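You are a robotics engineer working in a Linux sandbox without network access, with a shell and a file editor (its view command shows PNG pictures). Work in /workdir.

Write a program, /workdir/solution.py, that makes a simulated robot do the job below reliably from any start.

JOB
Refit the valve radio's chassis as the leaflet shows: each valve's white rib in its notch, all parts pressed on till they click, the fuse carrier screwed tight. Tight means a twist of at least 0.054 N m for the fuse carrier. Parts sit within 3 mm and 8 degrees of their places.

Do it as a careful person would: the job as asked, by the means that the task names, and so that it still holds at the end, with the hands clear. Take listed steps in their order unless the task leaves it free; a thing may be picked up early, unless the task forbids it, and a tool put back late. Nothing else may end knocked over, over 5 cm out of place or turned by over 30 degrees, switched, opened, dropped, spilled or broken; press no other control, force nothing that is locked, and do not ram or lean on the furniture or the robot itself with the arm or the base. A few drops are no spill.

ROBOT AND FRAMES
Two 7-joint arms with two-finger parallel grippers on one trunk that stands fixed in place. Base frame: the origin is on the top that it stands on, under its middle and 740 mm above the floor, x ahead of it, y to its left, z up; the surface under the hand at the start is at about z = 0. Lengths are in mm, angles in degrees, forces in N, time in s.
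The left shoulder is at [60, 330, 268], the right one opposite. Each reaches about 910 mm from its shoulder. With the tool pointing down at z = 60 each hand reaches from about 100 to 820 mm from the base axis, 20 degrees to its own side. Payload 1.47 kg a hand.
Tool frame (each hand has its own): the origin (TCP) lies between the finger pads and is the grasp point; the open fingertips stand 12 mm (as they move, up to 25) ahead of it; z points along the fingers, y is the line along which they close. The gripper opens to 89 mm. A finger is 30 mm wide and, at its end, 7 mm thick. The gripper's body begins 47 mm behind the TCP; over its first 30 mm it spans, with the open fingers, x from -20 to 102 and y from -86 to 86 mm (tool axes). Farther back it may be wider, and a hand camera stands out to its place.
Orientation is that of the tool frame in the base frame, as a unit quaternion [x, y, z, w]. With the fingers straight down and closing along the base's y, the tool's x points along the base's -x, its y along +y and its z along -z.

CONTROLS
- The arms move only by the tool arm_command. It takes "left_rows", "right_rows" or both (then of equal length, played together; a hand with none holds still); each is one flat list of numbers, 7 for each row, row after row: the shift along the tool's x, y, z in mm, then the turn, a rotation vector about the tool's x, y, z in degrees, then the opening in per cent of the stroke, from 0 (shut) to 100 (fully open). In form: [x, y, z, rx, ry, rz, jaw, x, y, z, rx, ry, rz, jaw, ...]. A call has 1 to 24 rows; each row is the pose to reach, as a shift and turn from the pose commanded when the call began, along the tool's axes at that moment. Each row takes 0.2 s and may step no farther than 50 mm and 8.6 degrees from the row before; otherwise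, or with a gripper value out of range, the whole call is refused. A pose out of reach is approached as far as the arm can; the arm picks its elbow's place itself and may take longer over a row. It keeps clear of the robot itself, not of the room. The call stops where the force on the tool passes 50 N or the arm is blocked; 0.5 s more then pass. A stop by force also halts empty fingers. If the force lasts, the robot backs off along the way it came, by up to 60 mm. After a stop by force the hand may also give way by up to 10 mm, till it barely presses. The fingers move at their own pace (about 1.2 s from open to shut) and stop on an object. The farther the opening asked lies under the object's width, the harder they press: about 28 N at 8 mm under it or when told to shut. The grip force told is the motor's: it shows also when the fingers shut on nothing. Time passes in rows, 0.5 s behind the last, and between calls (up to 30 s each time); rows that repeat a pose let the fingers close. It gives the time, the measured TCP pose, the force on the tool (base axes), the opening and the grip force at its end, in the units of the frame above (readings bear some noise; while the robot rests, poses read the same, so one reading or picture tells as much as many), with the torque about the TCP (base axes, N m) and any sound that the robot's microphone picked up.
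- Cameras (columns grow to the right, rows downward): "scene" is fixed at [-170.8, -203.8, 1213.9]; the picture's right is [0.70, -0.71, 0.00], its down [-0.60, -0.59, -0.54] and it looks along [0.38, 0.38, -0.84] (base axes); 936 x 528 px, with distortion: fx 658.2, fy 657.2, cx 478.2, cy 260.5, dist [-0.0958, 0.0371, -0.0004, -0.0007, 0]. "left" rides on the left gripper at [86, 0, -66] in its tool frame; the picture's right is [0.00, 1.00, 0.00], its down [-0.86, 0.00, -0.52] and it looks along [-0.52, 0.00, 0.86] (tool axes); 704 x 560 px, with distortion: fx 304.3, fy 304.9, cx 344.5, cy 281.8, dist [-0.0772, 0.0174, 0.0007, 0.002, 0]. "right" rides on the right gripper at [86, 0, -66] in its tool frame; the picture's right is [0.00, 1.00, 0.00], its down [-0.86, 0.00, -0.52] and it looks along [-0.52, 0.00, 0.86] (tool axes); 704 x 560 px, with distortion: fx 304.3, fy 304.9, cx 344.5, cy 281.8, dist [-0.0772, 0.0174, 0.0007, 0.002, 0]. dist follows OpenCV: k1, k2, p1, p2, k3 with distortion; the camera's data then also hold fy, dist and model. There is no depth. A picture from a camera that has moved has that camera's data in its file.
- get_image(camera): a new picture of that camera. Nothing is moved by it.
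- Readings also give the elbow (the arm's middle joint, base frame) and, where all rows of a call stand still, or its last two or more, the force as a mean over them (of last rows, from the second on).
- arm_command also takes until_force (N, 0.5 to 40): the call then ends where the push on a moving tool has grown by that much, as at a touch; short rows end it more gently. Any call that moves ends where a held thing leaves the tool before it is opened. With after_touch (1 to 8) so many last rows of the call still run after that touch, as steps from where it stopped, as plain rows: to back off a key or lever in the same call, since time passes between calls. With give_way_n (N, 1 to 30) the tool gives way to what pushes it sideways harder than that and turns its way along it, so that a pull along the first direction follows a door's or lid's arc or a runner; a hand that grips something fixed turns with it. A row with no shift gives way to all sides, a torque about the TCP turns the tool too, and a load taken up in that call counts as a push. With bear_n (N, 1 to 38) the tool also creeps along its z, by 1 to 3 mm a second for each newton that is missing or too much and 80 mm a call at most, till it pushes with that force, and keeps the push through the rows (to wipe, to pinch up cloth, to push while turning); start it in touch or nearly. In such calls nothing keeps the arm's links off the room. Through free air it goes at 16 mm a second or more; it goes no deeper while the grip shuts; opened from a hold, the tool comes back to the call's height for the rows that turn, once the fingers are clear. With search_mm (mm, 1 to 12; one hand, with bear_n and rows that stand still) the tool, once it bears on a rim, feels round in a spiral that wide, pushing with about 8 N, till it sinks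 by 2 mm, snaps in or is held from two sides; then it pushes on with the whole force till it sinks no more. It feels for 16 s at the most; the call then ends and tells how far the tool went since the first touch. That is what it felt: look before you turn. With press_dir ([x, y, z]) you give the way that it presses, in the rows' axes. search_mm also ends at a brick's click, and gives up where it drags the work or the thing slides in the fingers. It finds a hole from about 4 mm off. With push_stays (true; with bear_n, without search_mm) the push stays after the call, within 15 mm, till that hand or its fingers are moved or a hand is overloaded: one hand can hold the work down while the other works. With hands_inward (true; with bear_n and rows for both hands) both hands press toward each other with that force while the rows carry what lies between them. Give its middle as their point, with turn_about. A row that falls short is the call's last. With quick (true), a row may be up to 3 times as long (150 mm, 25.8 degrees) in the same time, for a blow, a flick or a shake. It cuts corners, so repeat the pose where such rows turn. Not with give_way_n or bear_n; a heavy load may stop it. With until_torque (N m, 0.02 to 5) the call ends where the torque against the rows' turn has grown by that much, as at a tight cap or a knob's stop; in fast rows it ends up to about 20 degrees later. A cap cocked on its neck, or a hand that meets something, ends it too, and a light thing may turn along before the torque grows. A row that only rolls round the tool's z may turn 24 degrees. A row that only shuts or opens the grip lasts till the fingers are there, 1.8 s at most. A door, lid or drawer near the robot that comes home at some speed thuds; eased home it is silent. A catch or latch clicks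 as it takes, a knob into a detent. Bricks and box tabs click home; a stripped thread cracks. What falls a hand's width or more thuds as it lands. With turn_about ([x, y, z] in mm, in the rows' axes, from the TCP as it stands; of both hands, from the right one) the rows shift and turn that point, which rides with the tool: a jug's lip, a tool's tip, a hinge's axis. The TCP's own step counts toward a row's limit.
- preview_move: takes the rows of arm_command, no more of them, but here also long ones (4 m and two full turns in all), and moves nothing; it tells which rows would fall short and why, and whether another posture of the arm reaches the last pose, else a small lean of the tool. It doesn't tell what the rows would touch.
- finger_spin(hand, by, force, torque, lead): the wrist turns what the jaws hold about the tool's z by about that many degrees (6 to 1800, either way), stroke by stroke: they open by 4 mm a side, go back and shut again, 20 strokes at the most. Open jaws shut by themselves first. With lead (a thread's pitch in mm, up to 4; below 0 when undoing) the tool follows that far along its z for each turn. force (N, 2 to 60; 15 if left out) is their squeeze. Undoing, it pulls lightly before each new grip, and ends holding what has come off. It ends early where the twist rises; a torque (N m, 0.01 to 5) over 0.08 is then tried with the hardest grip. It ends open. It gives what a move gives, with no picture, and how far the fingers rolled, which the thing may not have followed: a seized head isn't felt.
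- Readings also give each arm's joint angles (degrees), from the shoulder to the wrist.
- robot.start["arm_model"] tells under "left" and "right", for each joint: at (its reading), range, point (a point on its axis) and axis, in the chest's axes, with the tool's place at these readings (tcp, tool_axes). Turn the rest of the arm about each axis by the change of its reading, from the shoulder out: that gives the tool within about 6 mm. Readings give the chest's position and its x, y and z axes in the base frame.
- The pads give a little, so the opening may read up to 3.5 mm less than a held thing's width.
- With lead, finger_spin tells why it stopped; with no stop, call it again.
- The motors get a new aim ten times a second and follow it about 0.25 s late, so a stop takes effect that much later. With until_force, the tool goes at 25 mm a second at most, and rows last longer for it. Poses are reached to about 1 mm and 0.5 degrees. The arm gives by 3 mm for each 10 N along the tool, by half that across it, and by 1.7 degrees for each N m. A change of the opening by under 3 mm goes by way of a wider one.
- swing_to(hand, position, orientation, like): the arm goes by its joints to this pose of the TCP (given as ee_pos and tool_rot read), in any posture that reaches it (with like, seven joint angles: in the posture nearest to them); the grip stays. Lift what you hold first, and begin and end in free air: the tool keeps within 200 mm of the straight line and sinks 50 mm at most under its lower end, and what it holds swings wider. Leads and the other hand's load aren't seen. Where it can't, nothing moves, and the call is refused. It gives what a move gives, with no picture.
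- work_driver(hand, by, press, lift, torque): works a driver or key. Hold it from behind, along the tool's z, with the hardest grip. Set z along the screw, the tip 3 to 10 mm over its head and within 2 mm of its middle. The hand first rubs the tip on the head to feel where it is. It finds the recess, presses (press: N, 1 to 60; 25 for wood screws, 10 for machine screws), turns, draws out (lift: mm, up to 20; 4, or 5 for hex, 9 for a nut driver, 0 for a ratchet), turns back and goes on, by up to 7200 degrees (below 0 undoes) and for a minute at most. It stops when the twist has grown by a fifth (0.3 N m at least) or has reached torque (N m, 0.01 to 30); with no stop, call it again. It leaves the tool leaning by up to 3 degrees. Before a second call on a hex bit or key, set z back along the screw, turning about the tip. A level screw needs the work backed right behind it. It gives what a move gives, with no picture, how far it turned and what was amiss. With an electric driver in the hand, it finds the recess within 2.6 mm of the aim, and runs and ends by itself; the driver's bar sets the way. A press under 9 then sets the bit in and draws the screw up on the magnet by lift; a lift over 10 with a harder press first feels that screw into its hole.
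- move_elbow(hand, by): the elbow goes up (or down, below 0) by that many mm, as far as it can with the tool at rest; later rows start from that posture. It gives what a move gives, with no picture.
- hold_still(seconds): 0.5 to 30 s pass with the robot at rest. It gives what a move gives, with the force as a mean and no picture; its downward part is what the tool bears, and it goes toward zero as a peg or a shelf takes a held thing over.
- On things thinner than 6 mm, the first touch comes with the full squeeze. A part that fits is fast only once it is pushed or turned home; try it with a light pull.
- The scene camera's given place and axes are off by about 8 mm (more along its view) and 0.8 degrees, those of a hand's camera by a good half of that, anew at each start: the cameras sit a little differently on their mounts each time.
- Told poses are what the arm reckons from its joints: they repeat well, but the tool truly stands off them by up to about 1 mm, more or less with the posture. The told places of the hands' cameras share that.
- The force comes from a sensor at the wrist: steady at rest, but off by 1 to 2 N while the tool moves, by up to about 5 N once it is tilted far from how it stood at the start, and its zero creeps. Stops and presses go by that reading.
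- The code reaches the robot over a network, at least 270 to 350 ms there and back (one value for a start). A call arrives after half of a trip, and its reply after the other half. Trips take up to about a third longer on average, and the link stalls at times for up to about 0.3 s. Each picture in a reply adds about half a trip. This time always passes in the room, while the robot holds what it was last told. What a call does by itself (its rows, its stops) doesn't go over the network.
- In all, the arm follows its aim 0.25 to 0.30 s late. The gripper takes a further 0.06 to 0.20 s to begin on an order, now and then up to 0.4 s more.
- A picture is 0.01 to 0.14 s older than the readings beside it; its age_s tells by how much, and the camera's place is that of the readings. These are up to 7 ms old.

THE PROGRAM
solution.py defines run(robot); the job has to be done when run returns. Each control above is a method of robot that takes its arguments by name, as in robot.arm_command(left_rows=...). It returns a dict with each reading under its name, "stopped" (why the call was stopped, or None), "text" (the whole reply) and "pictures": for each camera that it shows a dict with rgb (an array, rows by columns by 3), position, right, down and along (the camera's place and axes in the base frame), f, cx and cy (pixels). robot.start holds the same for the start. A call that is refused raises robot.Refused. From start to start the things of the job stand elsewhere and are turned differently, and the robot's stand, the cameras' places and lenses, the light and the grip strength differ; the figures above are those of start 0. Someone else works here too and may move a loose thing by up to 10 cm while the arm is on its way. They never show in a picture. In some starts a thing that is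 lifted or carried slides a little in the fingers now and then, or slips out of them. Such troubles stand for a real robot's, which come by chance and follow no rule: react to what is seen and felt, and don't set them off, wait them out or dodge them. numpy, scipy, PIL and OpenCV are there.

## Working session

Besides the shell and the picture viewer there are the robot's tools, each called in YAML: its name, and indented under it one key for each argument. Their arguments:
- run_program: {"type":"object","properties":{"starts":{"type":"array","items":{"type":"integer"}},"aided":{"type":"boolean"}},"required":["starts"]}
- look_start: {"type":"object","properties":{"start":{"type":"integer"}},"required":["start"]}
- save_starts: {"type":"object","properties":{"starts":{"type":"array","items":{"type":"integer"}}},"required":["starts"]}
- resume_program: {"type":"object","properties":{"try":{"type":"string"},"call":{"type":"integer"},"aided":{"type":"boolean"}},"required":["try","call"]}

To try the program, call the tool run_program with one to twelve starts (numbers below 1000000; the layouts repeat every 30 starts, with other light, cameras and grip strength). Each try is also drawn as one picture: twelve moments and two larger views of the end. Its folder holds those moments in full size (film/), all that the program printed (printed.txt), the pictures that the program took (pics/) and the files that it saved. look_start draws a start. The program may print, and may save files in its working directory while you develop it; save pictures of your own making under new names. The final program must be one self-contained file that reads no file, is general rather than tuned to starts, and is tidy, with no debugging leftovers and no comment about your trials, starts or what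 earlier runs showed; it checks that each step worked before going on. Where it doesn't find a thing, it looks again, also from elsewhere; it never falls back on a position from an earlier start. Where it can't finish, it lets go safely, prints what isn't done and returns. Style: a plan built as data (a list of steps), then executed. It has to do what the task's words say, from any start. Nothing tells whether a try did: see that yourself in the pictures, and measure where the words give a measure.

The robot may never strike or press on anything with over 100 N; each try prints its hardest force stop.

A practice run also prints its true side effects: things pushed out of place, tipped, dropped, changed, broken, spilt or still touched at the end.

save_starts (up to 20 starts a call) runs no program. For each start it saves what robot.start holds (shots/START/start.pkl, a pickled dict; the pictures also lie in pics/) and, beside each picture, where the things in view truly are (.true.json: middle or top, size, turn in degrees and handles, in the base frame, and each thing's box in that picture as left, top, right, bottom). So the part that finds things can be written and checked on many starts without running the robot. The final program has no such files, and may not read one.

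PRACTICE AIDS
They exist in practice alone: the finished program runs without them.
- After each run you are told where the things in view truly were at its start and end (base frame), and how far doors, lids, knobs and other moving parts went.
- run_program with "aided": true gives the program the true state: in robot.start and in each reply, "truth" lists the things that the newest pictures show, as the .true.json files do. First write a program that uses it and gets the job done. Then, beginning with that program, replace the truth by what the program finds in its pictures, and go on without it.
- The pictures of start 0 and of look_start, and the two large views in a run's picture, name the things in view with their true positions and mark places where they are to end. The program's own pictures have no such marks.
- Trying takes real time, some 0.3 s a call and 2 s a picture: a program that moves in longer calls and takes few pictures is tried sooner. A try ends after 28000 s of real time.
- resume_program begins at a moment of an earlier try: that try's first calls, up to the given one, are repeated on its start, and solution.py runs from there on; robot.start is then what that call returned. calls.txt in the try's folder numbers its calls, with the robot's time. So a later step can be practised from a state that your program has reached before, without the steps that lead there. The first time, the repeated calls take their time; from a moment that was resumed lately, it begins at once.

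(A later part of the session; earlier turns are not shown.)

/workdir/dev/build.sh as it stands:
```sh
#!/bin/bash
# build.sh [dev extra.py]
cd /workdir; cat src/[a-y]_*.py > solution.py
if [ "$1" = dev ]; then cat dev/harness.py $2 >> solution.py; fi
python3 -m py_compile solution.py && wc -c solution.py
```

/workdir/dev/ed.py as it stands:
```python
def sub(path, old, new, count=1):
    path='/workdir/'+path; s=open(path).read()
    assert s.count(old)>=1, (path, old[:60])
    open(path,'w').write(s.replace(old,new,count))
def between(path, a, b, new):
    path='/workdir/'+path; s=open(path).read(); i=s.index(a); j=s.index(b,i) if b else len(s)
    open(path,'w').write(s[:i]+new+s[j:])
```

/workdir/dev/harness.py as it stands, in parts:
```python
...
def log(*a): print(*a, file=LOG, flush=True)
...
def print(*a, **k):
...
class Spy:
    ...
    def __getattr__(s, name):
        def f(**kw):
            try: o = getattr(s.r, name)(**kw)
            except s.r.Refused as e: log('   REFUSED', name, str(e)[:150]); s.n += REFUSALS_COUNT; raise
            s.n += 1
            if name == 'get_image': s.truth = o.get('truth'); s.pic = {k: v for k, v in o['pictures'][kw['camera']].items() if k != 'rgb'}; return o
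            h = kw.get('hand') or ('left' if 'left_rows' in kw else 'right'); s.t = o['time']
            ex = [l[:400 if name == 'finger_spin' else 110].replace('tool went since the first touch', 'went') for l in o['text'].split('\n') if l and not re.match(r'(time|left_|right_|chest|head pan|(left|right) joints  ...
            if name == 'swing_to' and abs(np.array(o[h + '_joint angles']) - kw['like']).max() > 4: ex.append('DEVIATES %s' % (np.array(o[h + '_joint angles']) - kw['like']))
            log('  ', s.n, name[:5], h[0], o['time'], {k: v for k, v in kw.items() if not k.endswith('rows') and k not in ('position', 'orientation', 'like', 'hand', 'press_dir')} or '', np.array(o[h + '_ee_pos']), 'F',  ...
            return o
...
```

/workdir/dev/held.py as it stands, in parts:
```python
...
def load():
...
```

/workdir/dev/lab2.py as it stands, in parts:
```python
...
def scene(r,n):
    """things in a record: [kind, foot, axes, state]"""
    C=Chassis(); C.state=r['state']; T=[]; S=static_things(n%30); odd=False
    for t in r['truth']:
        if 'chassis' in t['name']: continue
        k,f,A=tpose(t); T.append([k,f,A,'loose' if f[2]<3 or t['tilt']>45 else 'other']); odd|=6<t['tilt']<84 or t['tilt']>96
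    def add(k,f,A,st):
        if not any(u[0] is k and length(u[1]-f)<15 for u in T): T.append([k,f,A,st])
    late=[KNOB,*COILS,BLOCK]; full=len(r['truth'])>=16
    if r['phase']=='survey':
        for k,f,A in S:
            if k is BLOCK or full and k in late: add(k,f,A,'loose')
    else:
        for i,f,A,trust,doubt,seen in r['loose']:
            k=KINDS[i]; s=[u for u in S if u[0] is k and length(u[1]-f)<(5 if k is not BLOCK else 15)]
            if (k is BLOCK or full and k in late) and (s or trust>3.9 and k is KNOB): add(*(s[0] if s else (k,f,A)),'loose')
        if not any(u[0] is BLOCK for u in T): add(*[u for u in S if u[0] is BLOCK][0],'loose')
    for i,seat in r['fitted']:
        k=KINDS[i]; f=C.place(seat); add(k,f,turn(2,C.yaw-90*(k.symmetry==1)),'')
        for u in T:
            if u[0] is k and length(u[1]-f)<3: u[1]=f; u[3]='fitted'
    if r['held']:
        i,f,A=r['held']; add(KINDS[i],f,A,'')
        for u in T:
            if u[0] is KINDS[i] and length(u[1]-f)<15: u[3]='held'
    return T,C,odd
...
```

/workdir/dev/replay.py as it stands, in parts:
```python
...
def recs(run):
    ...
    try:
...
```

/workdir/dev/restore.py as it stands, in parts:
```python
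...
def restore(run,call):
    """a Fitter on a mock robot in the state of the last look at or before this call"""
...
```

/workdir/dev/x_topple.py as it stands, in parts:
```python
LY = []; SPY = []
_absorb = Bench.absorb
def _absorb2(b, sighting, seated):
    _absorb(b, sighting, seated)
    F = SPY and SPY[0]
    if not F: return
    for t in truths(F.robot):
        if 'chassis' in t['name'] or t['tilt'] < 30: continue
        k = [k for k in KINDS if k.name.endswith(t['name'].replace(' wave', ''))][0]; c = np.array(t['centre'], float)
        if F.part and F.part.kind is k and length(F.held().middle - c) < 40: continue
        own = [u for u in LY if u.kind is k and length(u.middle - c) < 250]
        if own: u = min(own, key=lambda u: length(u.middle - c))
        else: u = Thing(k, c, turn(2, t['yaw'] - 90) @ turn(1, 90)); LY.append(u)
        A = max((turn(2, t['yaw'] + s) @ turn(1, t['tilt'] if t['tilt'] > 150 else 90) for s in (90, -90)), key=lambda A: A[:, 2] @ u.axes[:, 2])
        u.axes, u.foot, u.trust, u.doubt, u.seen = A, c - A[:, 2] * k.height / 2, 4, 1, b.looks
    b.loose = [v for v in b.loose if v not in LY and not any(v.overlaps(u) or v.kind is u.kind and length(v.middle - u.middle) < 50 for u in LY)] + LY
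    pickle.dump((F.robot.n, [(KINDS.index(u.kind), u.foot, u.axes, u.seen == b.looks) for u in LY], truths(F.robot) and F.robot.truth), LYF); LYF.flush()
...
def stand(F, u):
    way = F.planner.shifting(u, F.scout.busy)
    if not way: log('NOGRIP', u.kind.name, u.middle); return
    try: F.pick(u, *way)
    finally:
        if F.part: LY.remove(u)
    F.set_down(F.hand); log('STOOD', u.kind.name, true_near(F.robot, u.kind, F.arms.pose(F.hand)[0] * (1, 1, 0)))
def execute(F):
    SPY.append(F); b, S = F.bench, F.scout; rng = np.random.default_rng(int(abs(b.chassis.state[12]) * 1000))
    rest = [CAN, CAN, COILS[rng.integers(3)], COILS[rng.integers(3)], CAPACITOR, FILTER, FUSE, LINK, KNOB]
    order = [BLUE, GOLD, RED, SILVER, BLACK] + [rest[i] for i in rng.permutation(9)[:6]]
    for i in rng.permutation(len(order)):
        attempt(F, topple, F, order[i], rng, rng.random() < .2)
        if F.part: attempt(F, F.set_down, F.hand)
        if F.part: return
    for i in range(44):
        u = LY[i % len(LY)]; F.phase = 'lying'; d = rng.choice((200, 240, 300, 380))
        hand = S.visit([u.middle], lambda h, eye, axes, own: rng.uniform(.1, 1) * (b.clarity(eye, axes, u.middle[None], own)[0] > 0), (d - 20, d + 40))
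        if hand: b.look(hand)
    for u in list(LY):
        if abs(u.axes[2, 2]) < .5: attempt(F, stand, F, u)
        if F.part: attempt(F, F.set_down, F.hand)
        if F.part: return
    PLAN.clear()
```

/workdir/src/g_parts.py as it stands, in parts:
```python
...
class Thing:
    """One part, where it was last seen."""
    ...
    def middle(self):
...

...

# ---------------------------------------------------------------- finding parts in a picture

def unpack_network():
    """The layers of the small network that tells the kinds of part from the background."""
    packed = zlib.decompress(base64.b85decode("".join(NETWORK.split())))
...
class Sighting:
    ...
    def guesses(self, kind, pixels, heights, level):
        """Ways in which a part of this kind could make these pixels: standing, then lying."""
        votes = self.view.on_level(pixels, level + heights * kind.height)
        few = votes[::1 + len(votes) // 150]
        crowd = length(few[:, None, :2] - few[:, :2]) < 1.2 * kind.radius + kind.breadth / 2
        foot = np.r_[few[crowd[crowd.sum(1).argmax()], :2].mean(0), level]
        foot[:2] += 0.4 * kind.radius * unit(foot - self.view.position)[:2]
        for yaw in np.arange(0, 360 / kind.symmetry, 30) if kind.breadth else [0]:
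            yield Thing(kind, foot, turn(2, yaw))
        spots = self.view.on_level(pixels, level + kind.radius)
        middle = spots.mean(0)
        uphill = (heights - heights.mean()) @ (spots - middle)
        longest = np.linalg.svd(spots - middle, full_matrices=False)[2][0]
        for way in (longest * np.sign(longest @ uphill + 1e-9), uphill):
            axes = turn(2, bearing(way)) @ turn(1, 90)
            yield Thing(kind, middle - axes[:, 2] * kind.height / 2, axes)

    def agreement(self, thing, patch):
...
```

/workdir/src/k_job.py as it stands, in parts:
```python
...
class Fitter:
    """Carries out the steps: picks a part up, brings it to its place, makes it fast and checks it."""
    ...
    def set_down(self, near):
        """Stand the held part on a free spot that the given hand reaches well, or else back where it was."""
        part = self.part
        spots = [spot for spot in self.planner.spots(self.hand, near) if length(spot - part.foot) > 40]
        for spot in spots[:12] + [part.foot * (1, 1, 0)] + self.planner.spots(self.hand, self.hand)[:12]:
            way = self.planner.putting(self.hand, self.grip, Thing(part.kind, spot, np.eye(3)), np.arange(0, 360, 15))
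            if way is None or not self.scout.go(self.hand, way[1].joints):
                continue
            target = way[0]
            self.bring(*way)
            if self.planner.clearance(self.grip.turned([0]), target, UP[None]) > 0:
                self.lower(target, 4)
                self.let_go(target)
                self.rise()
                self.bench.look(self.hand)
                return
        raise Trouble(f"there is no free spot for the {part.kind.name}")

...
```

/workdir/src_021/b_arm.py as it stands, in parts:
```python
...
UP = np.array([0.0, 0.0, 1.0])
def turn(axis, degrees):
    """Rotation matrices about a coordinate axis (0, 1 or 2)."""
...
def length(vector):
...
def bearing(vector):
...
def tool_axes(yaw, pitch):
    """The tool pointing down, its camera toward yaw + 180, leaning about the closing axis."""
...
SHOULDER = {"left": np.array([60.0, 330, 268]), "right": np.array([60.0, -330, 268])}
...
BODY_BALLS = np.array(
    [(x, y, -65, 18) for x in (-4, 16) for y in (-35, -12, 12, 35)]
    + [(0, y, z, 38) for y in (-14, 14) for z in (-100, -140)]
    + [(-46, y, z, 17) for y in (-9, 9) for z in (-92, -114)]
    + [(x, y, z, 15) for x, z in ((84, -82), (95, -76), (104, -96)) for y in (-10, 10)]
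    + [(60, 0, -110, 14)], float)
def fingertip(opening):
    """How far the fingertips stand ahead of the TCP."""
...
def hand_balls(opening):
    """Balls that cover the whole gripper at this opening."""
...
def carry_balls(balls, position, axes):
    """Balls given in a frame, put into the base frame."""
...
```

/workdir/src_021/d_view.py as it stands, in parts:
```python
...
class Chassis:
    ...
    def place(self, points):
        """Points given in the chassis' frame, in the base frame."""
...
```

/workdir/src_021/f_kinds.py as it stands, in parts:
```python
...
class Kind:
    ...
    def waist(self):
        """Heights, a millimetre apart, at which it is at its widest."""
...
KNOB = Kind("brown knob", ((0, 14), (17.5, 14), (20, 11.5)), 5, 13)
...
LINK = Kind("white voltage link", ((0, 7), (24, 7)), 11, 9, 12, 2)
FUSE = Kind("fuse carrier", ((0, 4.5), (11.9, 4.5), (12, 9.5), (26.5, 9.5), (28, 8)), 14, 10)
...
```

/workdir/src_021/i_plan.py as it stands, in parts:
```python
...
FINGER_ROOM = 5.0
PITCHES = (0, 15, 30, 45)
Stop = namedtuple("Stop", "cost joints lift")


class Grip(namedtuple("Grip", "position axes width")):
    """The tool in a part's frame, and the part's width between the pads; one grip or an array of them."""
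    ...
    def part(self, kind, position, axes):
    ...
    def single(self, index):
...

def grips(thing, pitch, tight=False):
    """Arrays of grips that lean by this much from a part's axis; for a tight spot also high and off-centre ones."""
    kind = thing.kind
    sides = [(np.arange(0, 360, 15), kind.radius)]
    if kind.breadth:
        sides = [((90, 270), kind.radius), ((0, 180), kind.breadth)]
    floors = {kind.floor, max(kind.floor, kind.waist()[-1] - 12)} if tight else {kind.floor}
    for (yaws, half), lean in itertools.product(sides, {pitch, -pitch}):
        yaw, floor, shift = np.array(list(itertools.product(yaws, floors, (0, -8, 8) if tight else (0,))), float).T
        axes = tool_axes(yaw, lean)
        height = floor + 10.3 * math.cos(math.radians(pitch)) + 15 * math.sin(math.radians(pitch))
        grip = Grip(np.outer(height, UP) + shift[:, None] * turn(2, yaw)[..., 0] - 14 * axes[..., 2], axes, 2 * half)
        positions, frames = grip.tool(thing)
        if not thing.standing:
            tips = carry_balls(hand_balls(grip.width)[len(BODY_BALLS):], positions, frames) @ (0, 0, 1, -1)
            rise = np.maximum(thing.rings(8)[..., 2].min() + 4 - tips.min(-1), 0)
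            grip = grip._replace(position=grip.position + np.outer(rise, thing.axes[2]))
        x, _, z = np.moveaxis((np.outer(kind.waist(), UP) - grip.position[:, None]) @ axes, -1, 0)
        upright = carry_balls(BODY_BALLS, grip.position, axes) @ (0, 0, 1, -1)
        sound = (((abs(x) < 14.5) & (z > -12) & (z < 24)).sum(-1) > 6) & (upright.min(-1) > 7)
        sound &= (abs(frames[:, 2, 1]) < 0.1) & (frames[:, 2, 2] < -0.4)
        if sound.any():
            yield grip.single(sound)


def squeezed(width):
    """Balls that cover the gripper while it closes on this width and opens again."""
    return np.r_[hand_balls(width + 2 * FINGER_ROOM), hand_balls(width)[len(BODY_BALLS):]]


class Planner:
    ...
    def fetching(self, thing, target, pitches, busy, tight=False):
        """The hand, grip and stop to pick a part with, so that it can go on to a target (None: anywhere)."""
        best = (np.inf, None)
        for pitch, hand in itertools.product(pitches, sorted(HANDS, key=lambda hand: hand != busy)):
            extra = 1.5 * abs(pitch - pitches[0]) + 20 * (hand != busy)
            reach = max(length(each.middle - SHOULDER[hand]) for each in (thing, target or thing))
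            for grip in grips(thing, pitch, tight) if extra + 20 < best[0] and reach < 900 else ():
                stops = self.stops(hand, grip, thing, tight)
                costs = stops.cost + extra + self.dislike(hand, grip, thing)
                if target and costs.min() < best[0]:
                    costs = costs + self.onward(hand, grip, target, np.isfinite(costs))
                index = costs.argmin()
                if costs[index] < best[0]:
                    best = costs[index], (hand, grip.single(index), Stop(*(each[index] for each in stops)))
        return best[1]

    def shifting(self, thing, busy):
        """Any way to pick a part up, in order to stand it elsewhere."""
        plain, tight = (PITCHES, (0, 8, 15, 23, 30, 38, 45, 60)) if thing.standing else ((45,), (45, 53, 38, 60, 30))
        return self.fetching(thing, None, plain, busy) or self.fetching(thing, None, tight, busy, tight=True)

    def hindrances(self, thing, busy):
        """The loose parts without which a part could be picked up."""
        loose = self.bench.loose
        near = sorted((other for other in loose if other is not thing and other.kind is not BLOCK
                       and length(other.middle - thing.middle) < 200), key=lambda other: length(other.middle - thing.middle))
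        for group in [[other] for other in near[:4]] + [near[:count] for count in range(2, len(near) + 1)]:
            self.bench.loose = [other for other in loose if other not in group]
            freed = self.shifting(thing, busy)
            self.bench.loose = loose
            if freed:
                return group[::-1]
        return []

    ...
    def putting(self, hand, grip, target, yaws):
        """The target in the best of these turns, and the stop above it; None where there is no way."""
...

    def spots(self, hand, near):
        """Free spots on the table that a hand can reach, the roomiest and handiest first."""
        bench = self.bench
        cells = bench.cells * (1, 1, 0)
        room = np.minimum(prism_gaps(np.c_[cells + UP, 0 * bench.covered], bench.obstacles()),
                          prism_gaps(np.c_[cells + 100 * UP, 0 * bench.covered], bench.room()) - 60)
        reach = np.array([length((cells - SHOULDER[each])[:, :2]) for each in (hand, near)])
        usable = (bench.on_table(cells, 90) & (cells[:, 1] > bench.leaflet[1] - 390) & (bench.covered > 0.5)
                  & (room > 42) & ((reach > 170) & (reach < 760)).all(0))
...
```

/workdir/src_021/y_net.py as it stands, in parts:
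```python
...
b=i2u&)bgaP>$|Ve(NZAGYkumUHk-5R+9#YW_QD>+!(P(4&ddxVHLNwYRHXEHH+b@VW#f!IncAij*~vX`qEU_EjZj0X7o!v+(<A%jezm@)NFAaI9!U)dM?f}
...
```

View /workdir/runs/022_start183/film.png

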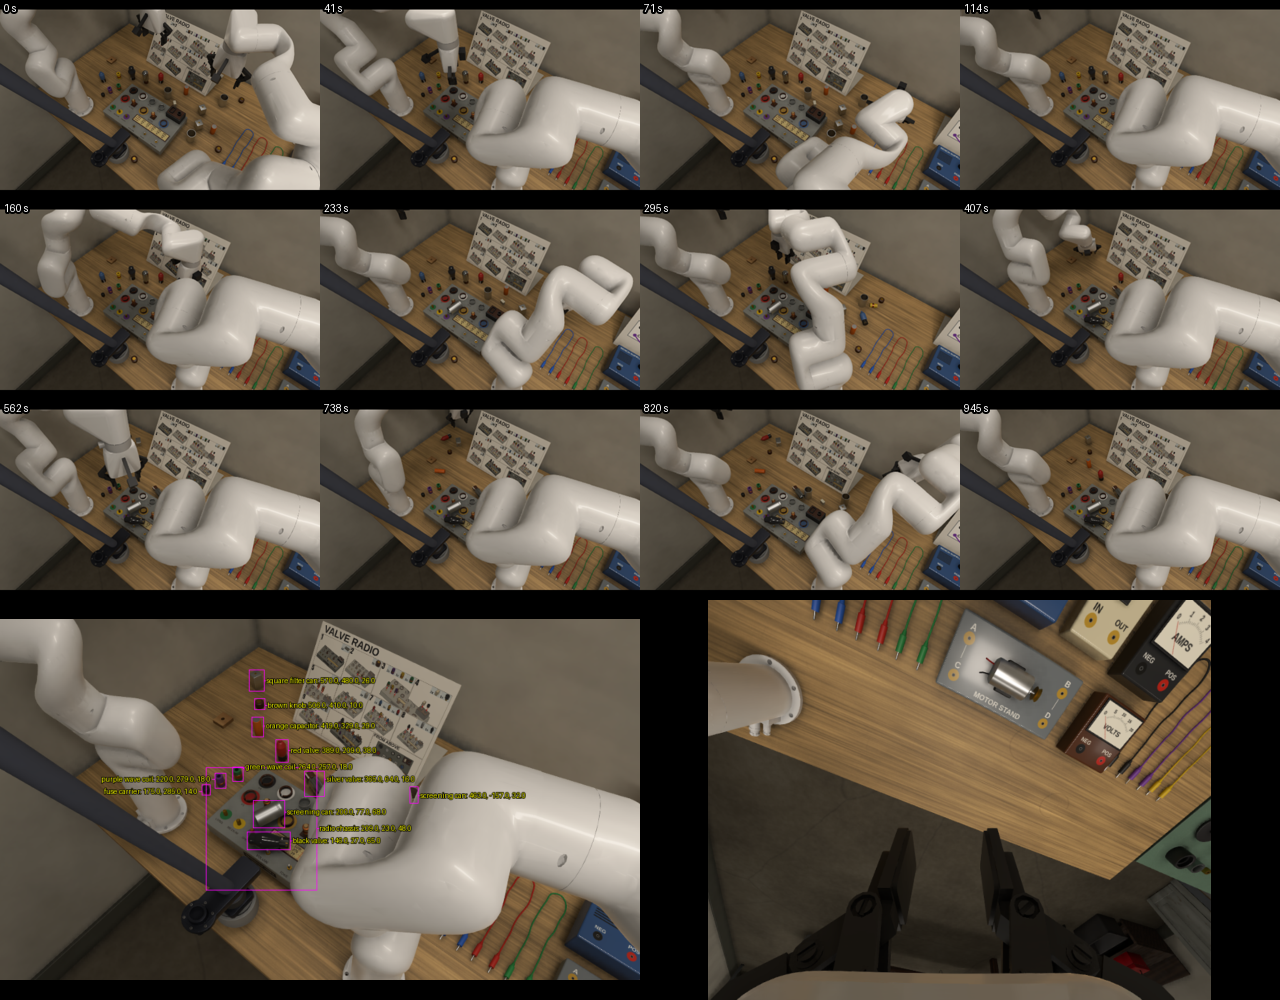

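```bash
cd /workdir; python3 - <<'E'
import sys; sys.path.insert(0,'dev')
from ed import *
between('src/i_plan.py','def grips(thing, pitch','def squeezed(','''def pad_contact(kind, grip):
    """For each grip, how many millimetres of the part's widest stretch lie between the pads."""
    x, _, z = np.moveaxis((np.outer(kind.waist(), UP) - grip.position[:, None]) @ grip.axes, -1, 0)
    return ((abs(x) < 14.5) & (z > -12) & (z < fingertip(grip.width) - 1)).sum(-1)


def can_stand(grip):
    """Whether the gripper stays off the table when the part is stood on it."""
    heights = carry_balls(hand_balls(grip.width), grip.position, grip.axes) @ (0, 0, 1, -1)
    return (heights[..., :len(BODY_BALLS)].min(-1) > 7) & (heights.min(-1) > 2.5) & (grip.axes[..., 2, 2] < -0.4)


def standing_grips(thing, pitch, tight):
    """Arrays of grips that lean by this much from a part's axis; for a tight spot also high and off-centre ones."""
    kind = thing.kind
    sides = [(np.arange(0, 360, 15), kind.radius)]
    if kind.breadth:
        sides = [((90, 270), kind.radius), ((0, 180), kind.breadth)]
    floors = {kind.floor, max(kind.floor, kind.waist()[-1] - 12)} if tight else {kind.floor}
    for (yaws, half), lean in itertools.product(sides, {pitch, -pitch}):
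        yaw, floor, shift = np.array(list(itertools.product(yaws, floors, (0, -8, 8) if tight else (0,))), float).T
        axes = tool_axes(yaw, lean)
        height = floor + 10.3 * math.cos(math.radians(pitch)) + 15 * math.sin(math.radians(pitch))
        grip = Grip(np.outer(height, UP) + shift[:, None] * turn(2, yaw)[..., 0] - 14 * axes[..., 2], axes, 2 * half)
        sound = (pad_contact(kind, grip) > 6) & can_stand(grip)
        if sound.any():
            yield grip.single(sound)


def lying_grips(thing, pitch, tight):
    """The grips across a lying part that lean by this much from its axis; the plumb ones can only move it."""
    kind, width = thing.kind, 2 * (thing.kind.breadth or thing.kind.radius)
    heights = np.arange(kind.waist()[0], kind.waist()[-1] + 5, 4)
    height, side, rise = np.array(list(itertools.product(heights, (1, -1), (0, 4, 8) if tight else (0,)))).T
    axes = tool_axes(bearing(thing.axes[:, 2]) + 90 - 90 * side, side * (90 - pitch))
    positions = thing.foot + np.outer(height, thing.axes[:, 2]) - (fingertip(width) - 11) * axes[..., 2]
    tips = carry_balls(hand_balls(width)[len(BODY_BALLS):], positions, axes) @ (0, 0, 1, -1)
    positions[:, 2] += rise + np.maximum(thing.middle[2] - kind.radius + 3 - tips.min(-1), 0)
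    grip = Grip((positions - thing.foot) @ thing.axes, thing.axes.T @ axes, width)
    contact = pad_contact(kind, grip) * (can_stand(grip) | (pitch > 70))
    sound = contact > (5 if tight else max(5, 0.7 * contact.max()))
    if sound.any():
        yield grip.single(sound)


''')
sub('src/i_plan.py','''            for grip in grips(thing, pitch, tight) if''','''            grips = standing_grips if thing.standing else lying_grips
            for grip in grips(thing, pitch, tight) if''')
between('src/i_plan.py','    def shifting(self','    def hindrances(','''    def shifting(self, thing, busy):
        """Any way to pick a part up, in order to put it elsewhere."""
        choices = ((PITCHES, False), ((0, 8, 15, 23, 30, 38, 45, 60), True))
        if not thing.standing:
            choices = ((RAISING, False), ((90, 75, 105), False), (RAISING, True), ((90, 75, 105, 120), True))
        return next(filter(None, (self.fetching(thing, None, pitches, busy, tight) for pitches, tight in choices)), None)

''')
sub('src/i_plan.py','PITCHES = (0, 15, 30, 45)\n','PITCHES = (0, 15, 30, 45)\nRAISING = (38, 45, 30, 53, 60)      # the leans from its axis at which a lying part can be stood up\n')
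sub('src/i_plan.py','''    def spots(self, hand, near):''','''    def resting(self, hand, grip, kind, spot):
        """How to stand a held part on a spot or, where its grip forbids that, to lay it so that it can be stood up."""
        if can_stand(grip):
            return self.putting(hand, grip, Thing(kind, spot, np.eye(3)), np.arange(0, 360, 15))
        for heading in bearing(SHOULDER[hand] - spot) + np.array([90, -90, 45, -45, 0, 135, -135, 180]):
            target = lying(kind, spot + kind.radius * UP, heading)
            if self.fetching(target, None, RAISING[:3], hand) and (way := self.putting(hand, grip, target, [0])):
                return way
        return None

    def spots(self, hand, near):''')
sub('src/g_parts.py','''

# ---------------------------------------------------------------- finding parts in a picture
''','''

def lying(kind, middle, heading):
    """A part on its side, its top toward this heading."""
    axes = turn(2, heading) @ turn(1, 90)
    return Thing(kind, middle - axes[:, 2] * kind.height / 2, axes)


# ---------------------------------------------------------------- finding parts in a picture
''')
sub('src/g_parts.py','''            axes = turn(2, bearing(way)) @ turn(1, 90)
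            yield Thing(kind, middle - axes[:, 2] * kind.height / 2, axes)
''','''            yield lying(kind, middle, bearing(way))
''')
sub('src/k_job.py','self.planner.putting(self.hand, self.grip, Thing(part.kind, spot, np.eye(3)), np.arange(0, 360, 15))','self.planner.resting(self.hand, self.grip, part.kind, spot)')
sub('src/k_job.py','"""Stand the held part on a free spot','"""Put the held part on a free spot')
E
cat > dev/t42.py <<'E'
"""lying grips in the states of the topple runs"""
from restore import *
def lyrec(run):
    f=open(f'/workdir/runs/{run}/lying.pkl','rb'); R=[]
    try:
        while 1: R.append(pickle.load(f))
    except EOFError: return R
if __name__=='__main__':
  for run in sys.argv[1:]:
    R=recs(run); c=[r['call'] for r in R if r['phase']=='lying'][-1]; job,r=restore(run,c)
    for u in job.bench.loose:
        if not u.standing:
            t=time.time(); w=job.planner.shifting(u,'left'); s=''
            if w:
                h,g,st=w; s='%s pitch %.0f cost %.0f contact %d'%(h,np.degrees(np.arccos(-g.axes[2,2])),st.cost,pad_contact(u.kind,Grip(g.position[None],g.axes[None],g.width))[0])
                for i,spot in enumerate(job.planner.spots(h,h)[:12]):
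                    way=job.planner.resting(h,g,u.kind,spot)
                    if way: s+=' -> spot %d %s %s'%(i,spot,way[0].standing); break
            else: s='hindr %s'%[o.kind.name for o in job.planner.hindrances(u,'left')]
            print(run,u.kind.name,u.middle,s,'%.1f s'%(time.time()-t))
E
cd dev; python3 t42.py 022_start183 022_start195
```

```text
022_start183 screening can [200.  77.  68.] left pitch 90 cost 31 contact 27 -> spot 0 [390. 210.   0.] False 0.3 s
022_start183 yellow coil [ 538. -284.   11.] right pitch 38 cost 39 contact 13 -> spot 0 [ 330. -210.    0.] True 0.2 s
022_start183 blue valve [ 441. -279.   14.] left pitch 75 cost 35 contact 24 -> spot 0 [390. 210.   0.] False 0.4 s
022_start183 silver valve [365.  64.  16.] left pitch 90 cost 23 contact 23 -> spot 0 [390. 210.   0.] False 0.5 s
022_start183 black valve [146.  27.  65.] left pitch 90 cost 35 contact 9 -> spot 0 [390. 210.   0.] False 0.7 s
022_start183 brown knob [489.22 399.64  12.  ] left pitch 90 cost 11 contact 13 -> spot 0 [390. 210.   0.] False 0.6 s
022_start183 red valve [587. 522.  15.] left pitch 53 cost 45 contact 19 -> spot 0 [390. 210.   0.] True 0.2 s
022_start183 square filter can [604. 425.  16.] left pitch 38 cost 53 contact 27 -> spot 0 [390. 210.   0.] True 0.2 s
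022_start183 orange capacitor [354. 340.  13.] left pitch 38 cost 50 contact 20 -> spot 0 [390. 210.   0.] True 0.2 s
022_start195 gold valve [574. 503.  14.] left pitch 53 cost 56 contact 18 -> spot 0 [ 210. -210.    0.] True 0.1 s
022_start195 screening can [176.  66.  20.] left pitch 38 cost 74 contact 35 -> spot 0 [ 210. -210.    0.] True 0.4 s
022_start195 red valve [ 172. -109.   15.] left pitch 90 cost 28 contact 27 -> spot 2 [390. 270.   0.] False 1.6 s
022_start195 brown knob [536.1  428.59  12.  ] hindr ['silver valve'] 0.5 s
022_start195 fuse carrier [448. 306.  10.] left pitch 90 cost 30 contact 16 -> spot 2 [390. 270.   0.] False 0.9 s
022_start195 silver valve [512. 432.  16.] hindr ['brown knob'] 0.3 s
022_start195 black valve [313. 336.  19.] left pitch 45 cost 171 contact 9 -> spot 0 [ 210. -210.    0.] True 0.2 s
022_start195 white voltage link [361.  99.  52.] hindr [] 1.4 s
022_start195 blue valve [288. 505.  14.] left pitch 53 cost 57 contact 18 -> spot 0 [ 210. -210.    0.] True 0.2 s
022_start195 purple coil [397.27  -5.46  12.  ] hindr [] 0.8 s
```

```bash
cd /workdir; python3 - <<'E'
import sys; sys.path.insert(0,'dev')
from ed import *
sub('dev/x_topple.py','''        if 'chassis' in t['name'] or t['tilt'] < 30: continue
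''','''        if 'chassis' in t['name']: continue
''')
sub('dev/x_topple.py','''        if F.part and F.part.kind is k''','''        if t['tilt'] < 30:
            for u in LY[:]:
                if u.kind is k and not u.seen and length(u.middle - c) < 45: LY.remove(u); b.loose = [v for v in b.loose if v is not u]
            continue
        if F.part and F.part.kind is k''')
sub('dev/x_topple.py','''        else: u = Thing(k, c, turn(2, t['yaw'] - 90) @ turn(1, 90)); LY.append(u)
        A = max(''','''        else: u = Thing(k, c, LAID[-1] if LAID else turn(2, t['yaw'] - 90) @ turn(1, 90)); LY.append(u)
        A = u.axes if k is LINK else max(''')
sub('dev/x_topple.py','LY = []; SPY = []','''LY = []; SPY = []; LAID = []
_let_go = Fitter.let_go
def _let_go2(F, place):
    if not place.standing: LAID.append(place.axes)
    _let_go(F, place)
Fitter.let_go = _let_go2''')
sub('dev/x_topple.py','FUSE, LINK, KNOB]','FUSE, FUSE, LINK]')
sub('dev/x_topple.py','''    for u in list(LY):
        if abs''','''    for u in itertools.islice(itertools.chain(list(LY), (v for _ in 'a' for v in list(LY))), 16):
        if abs''')
sub('dev/x_topple.py',"log('STOOD', u.kind.name,","log('STOOD', u.kind.name, 'pitch %.0f' % np.degrees(np.arccos(-way[1].axes[2, 2])),")
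sub('dev/harness.py',".max() > 4: ex.append",".max() > 20: ex.append")
E
dev/build.sh dev dev/x_topple.py
```

```text
172902 solution.py
```

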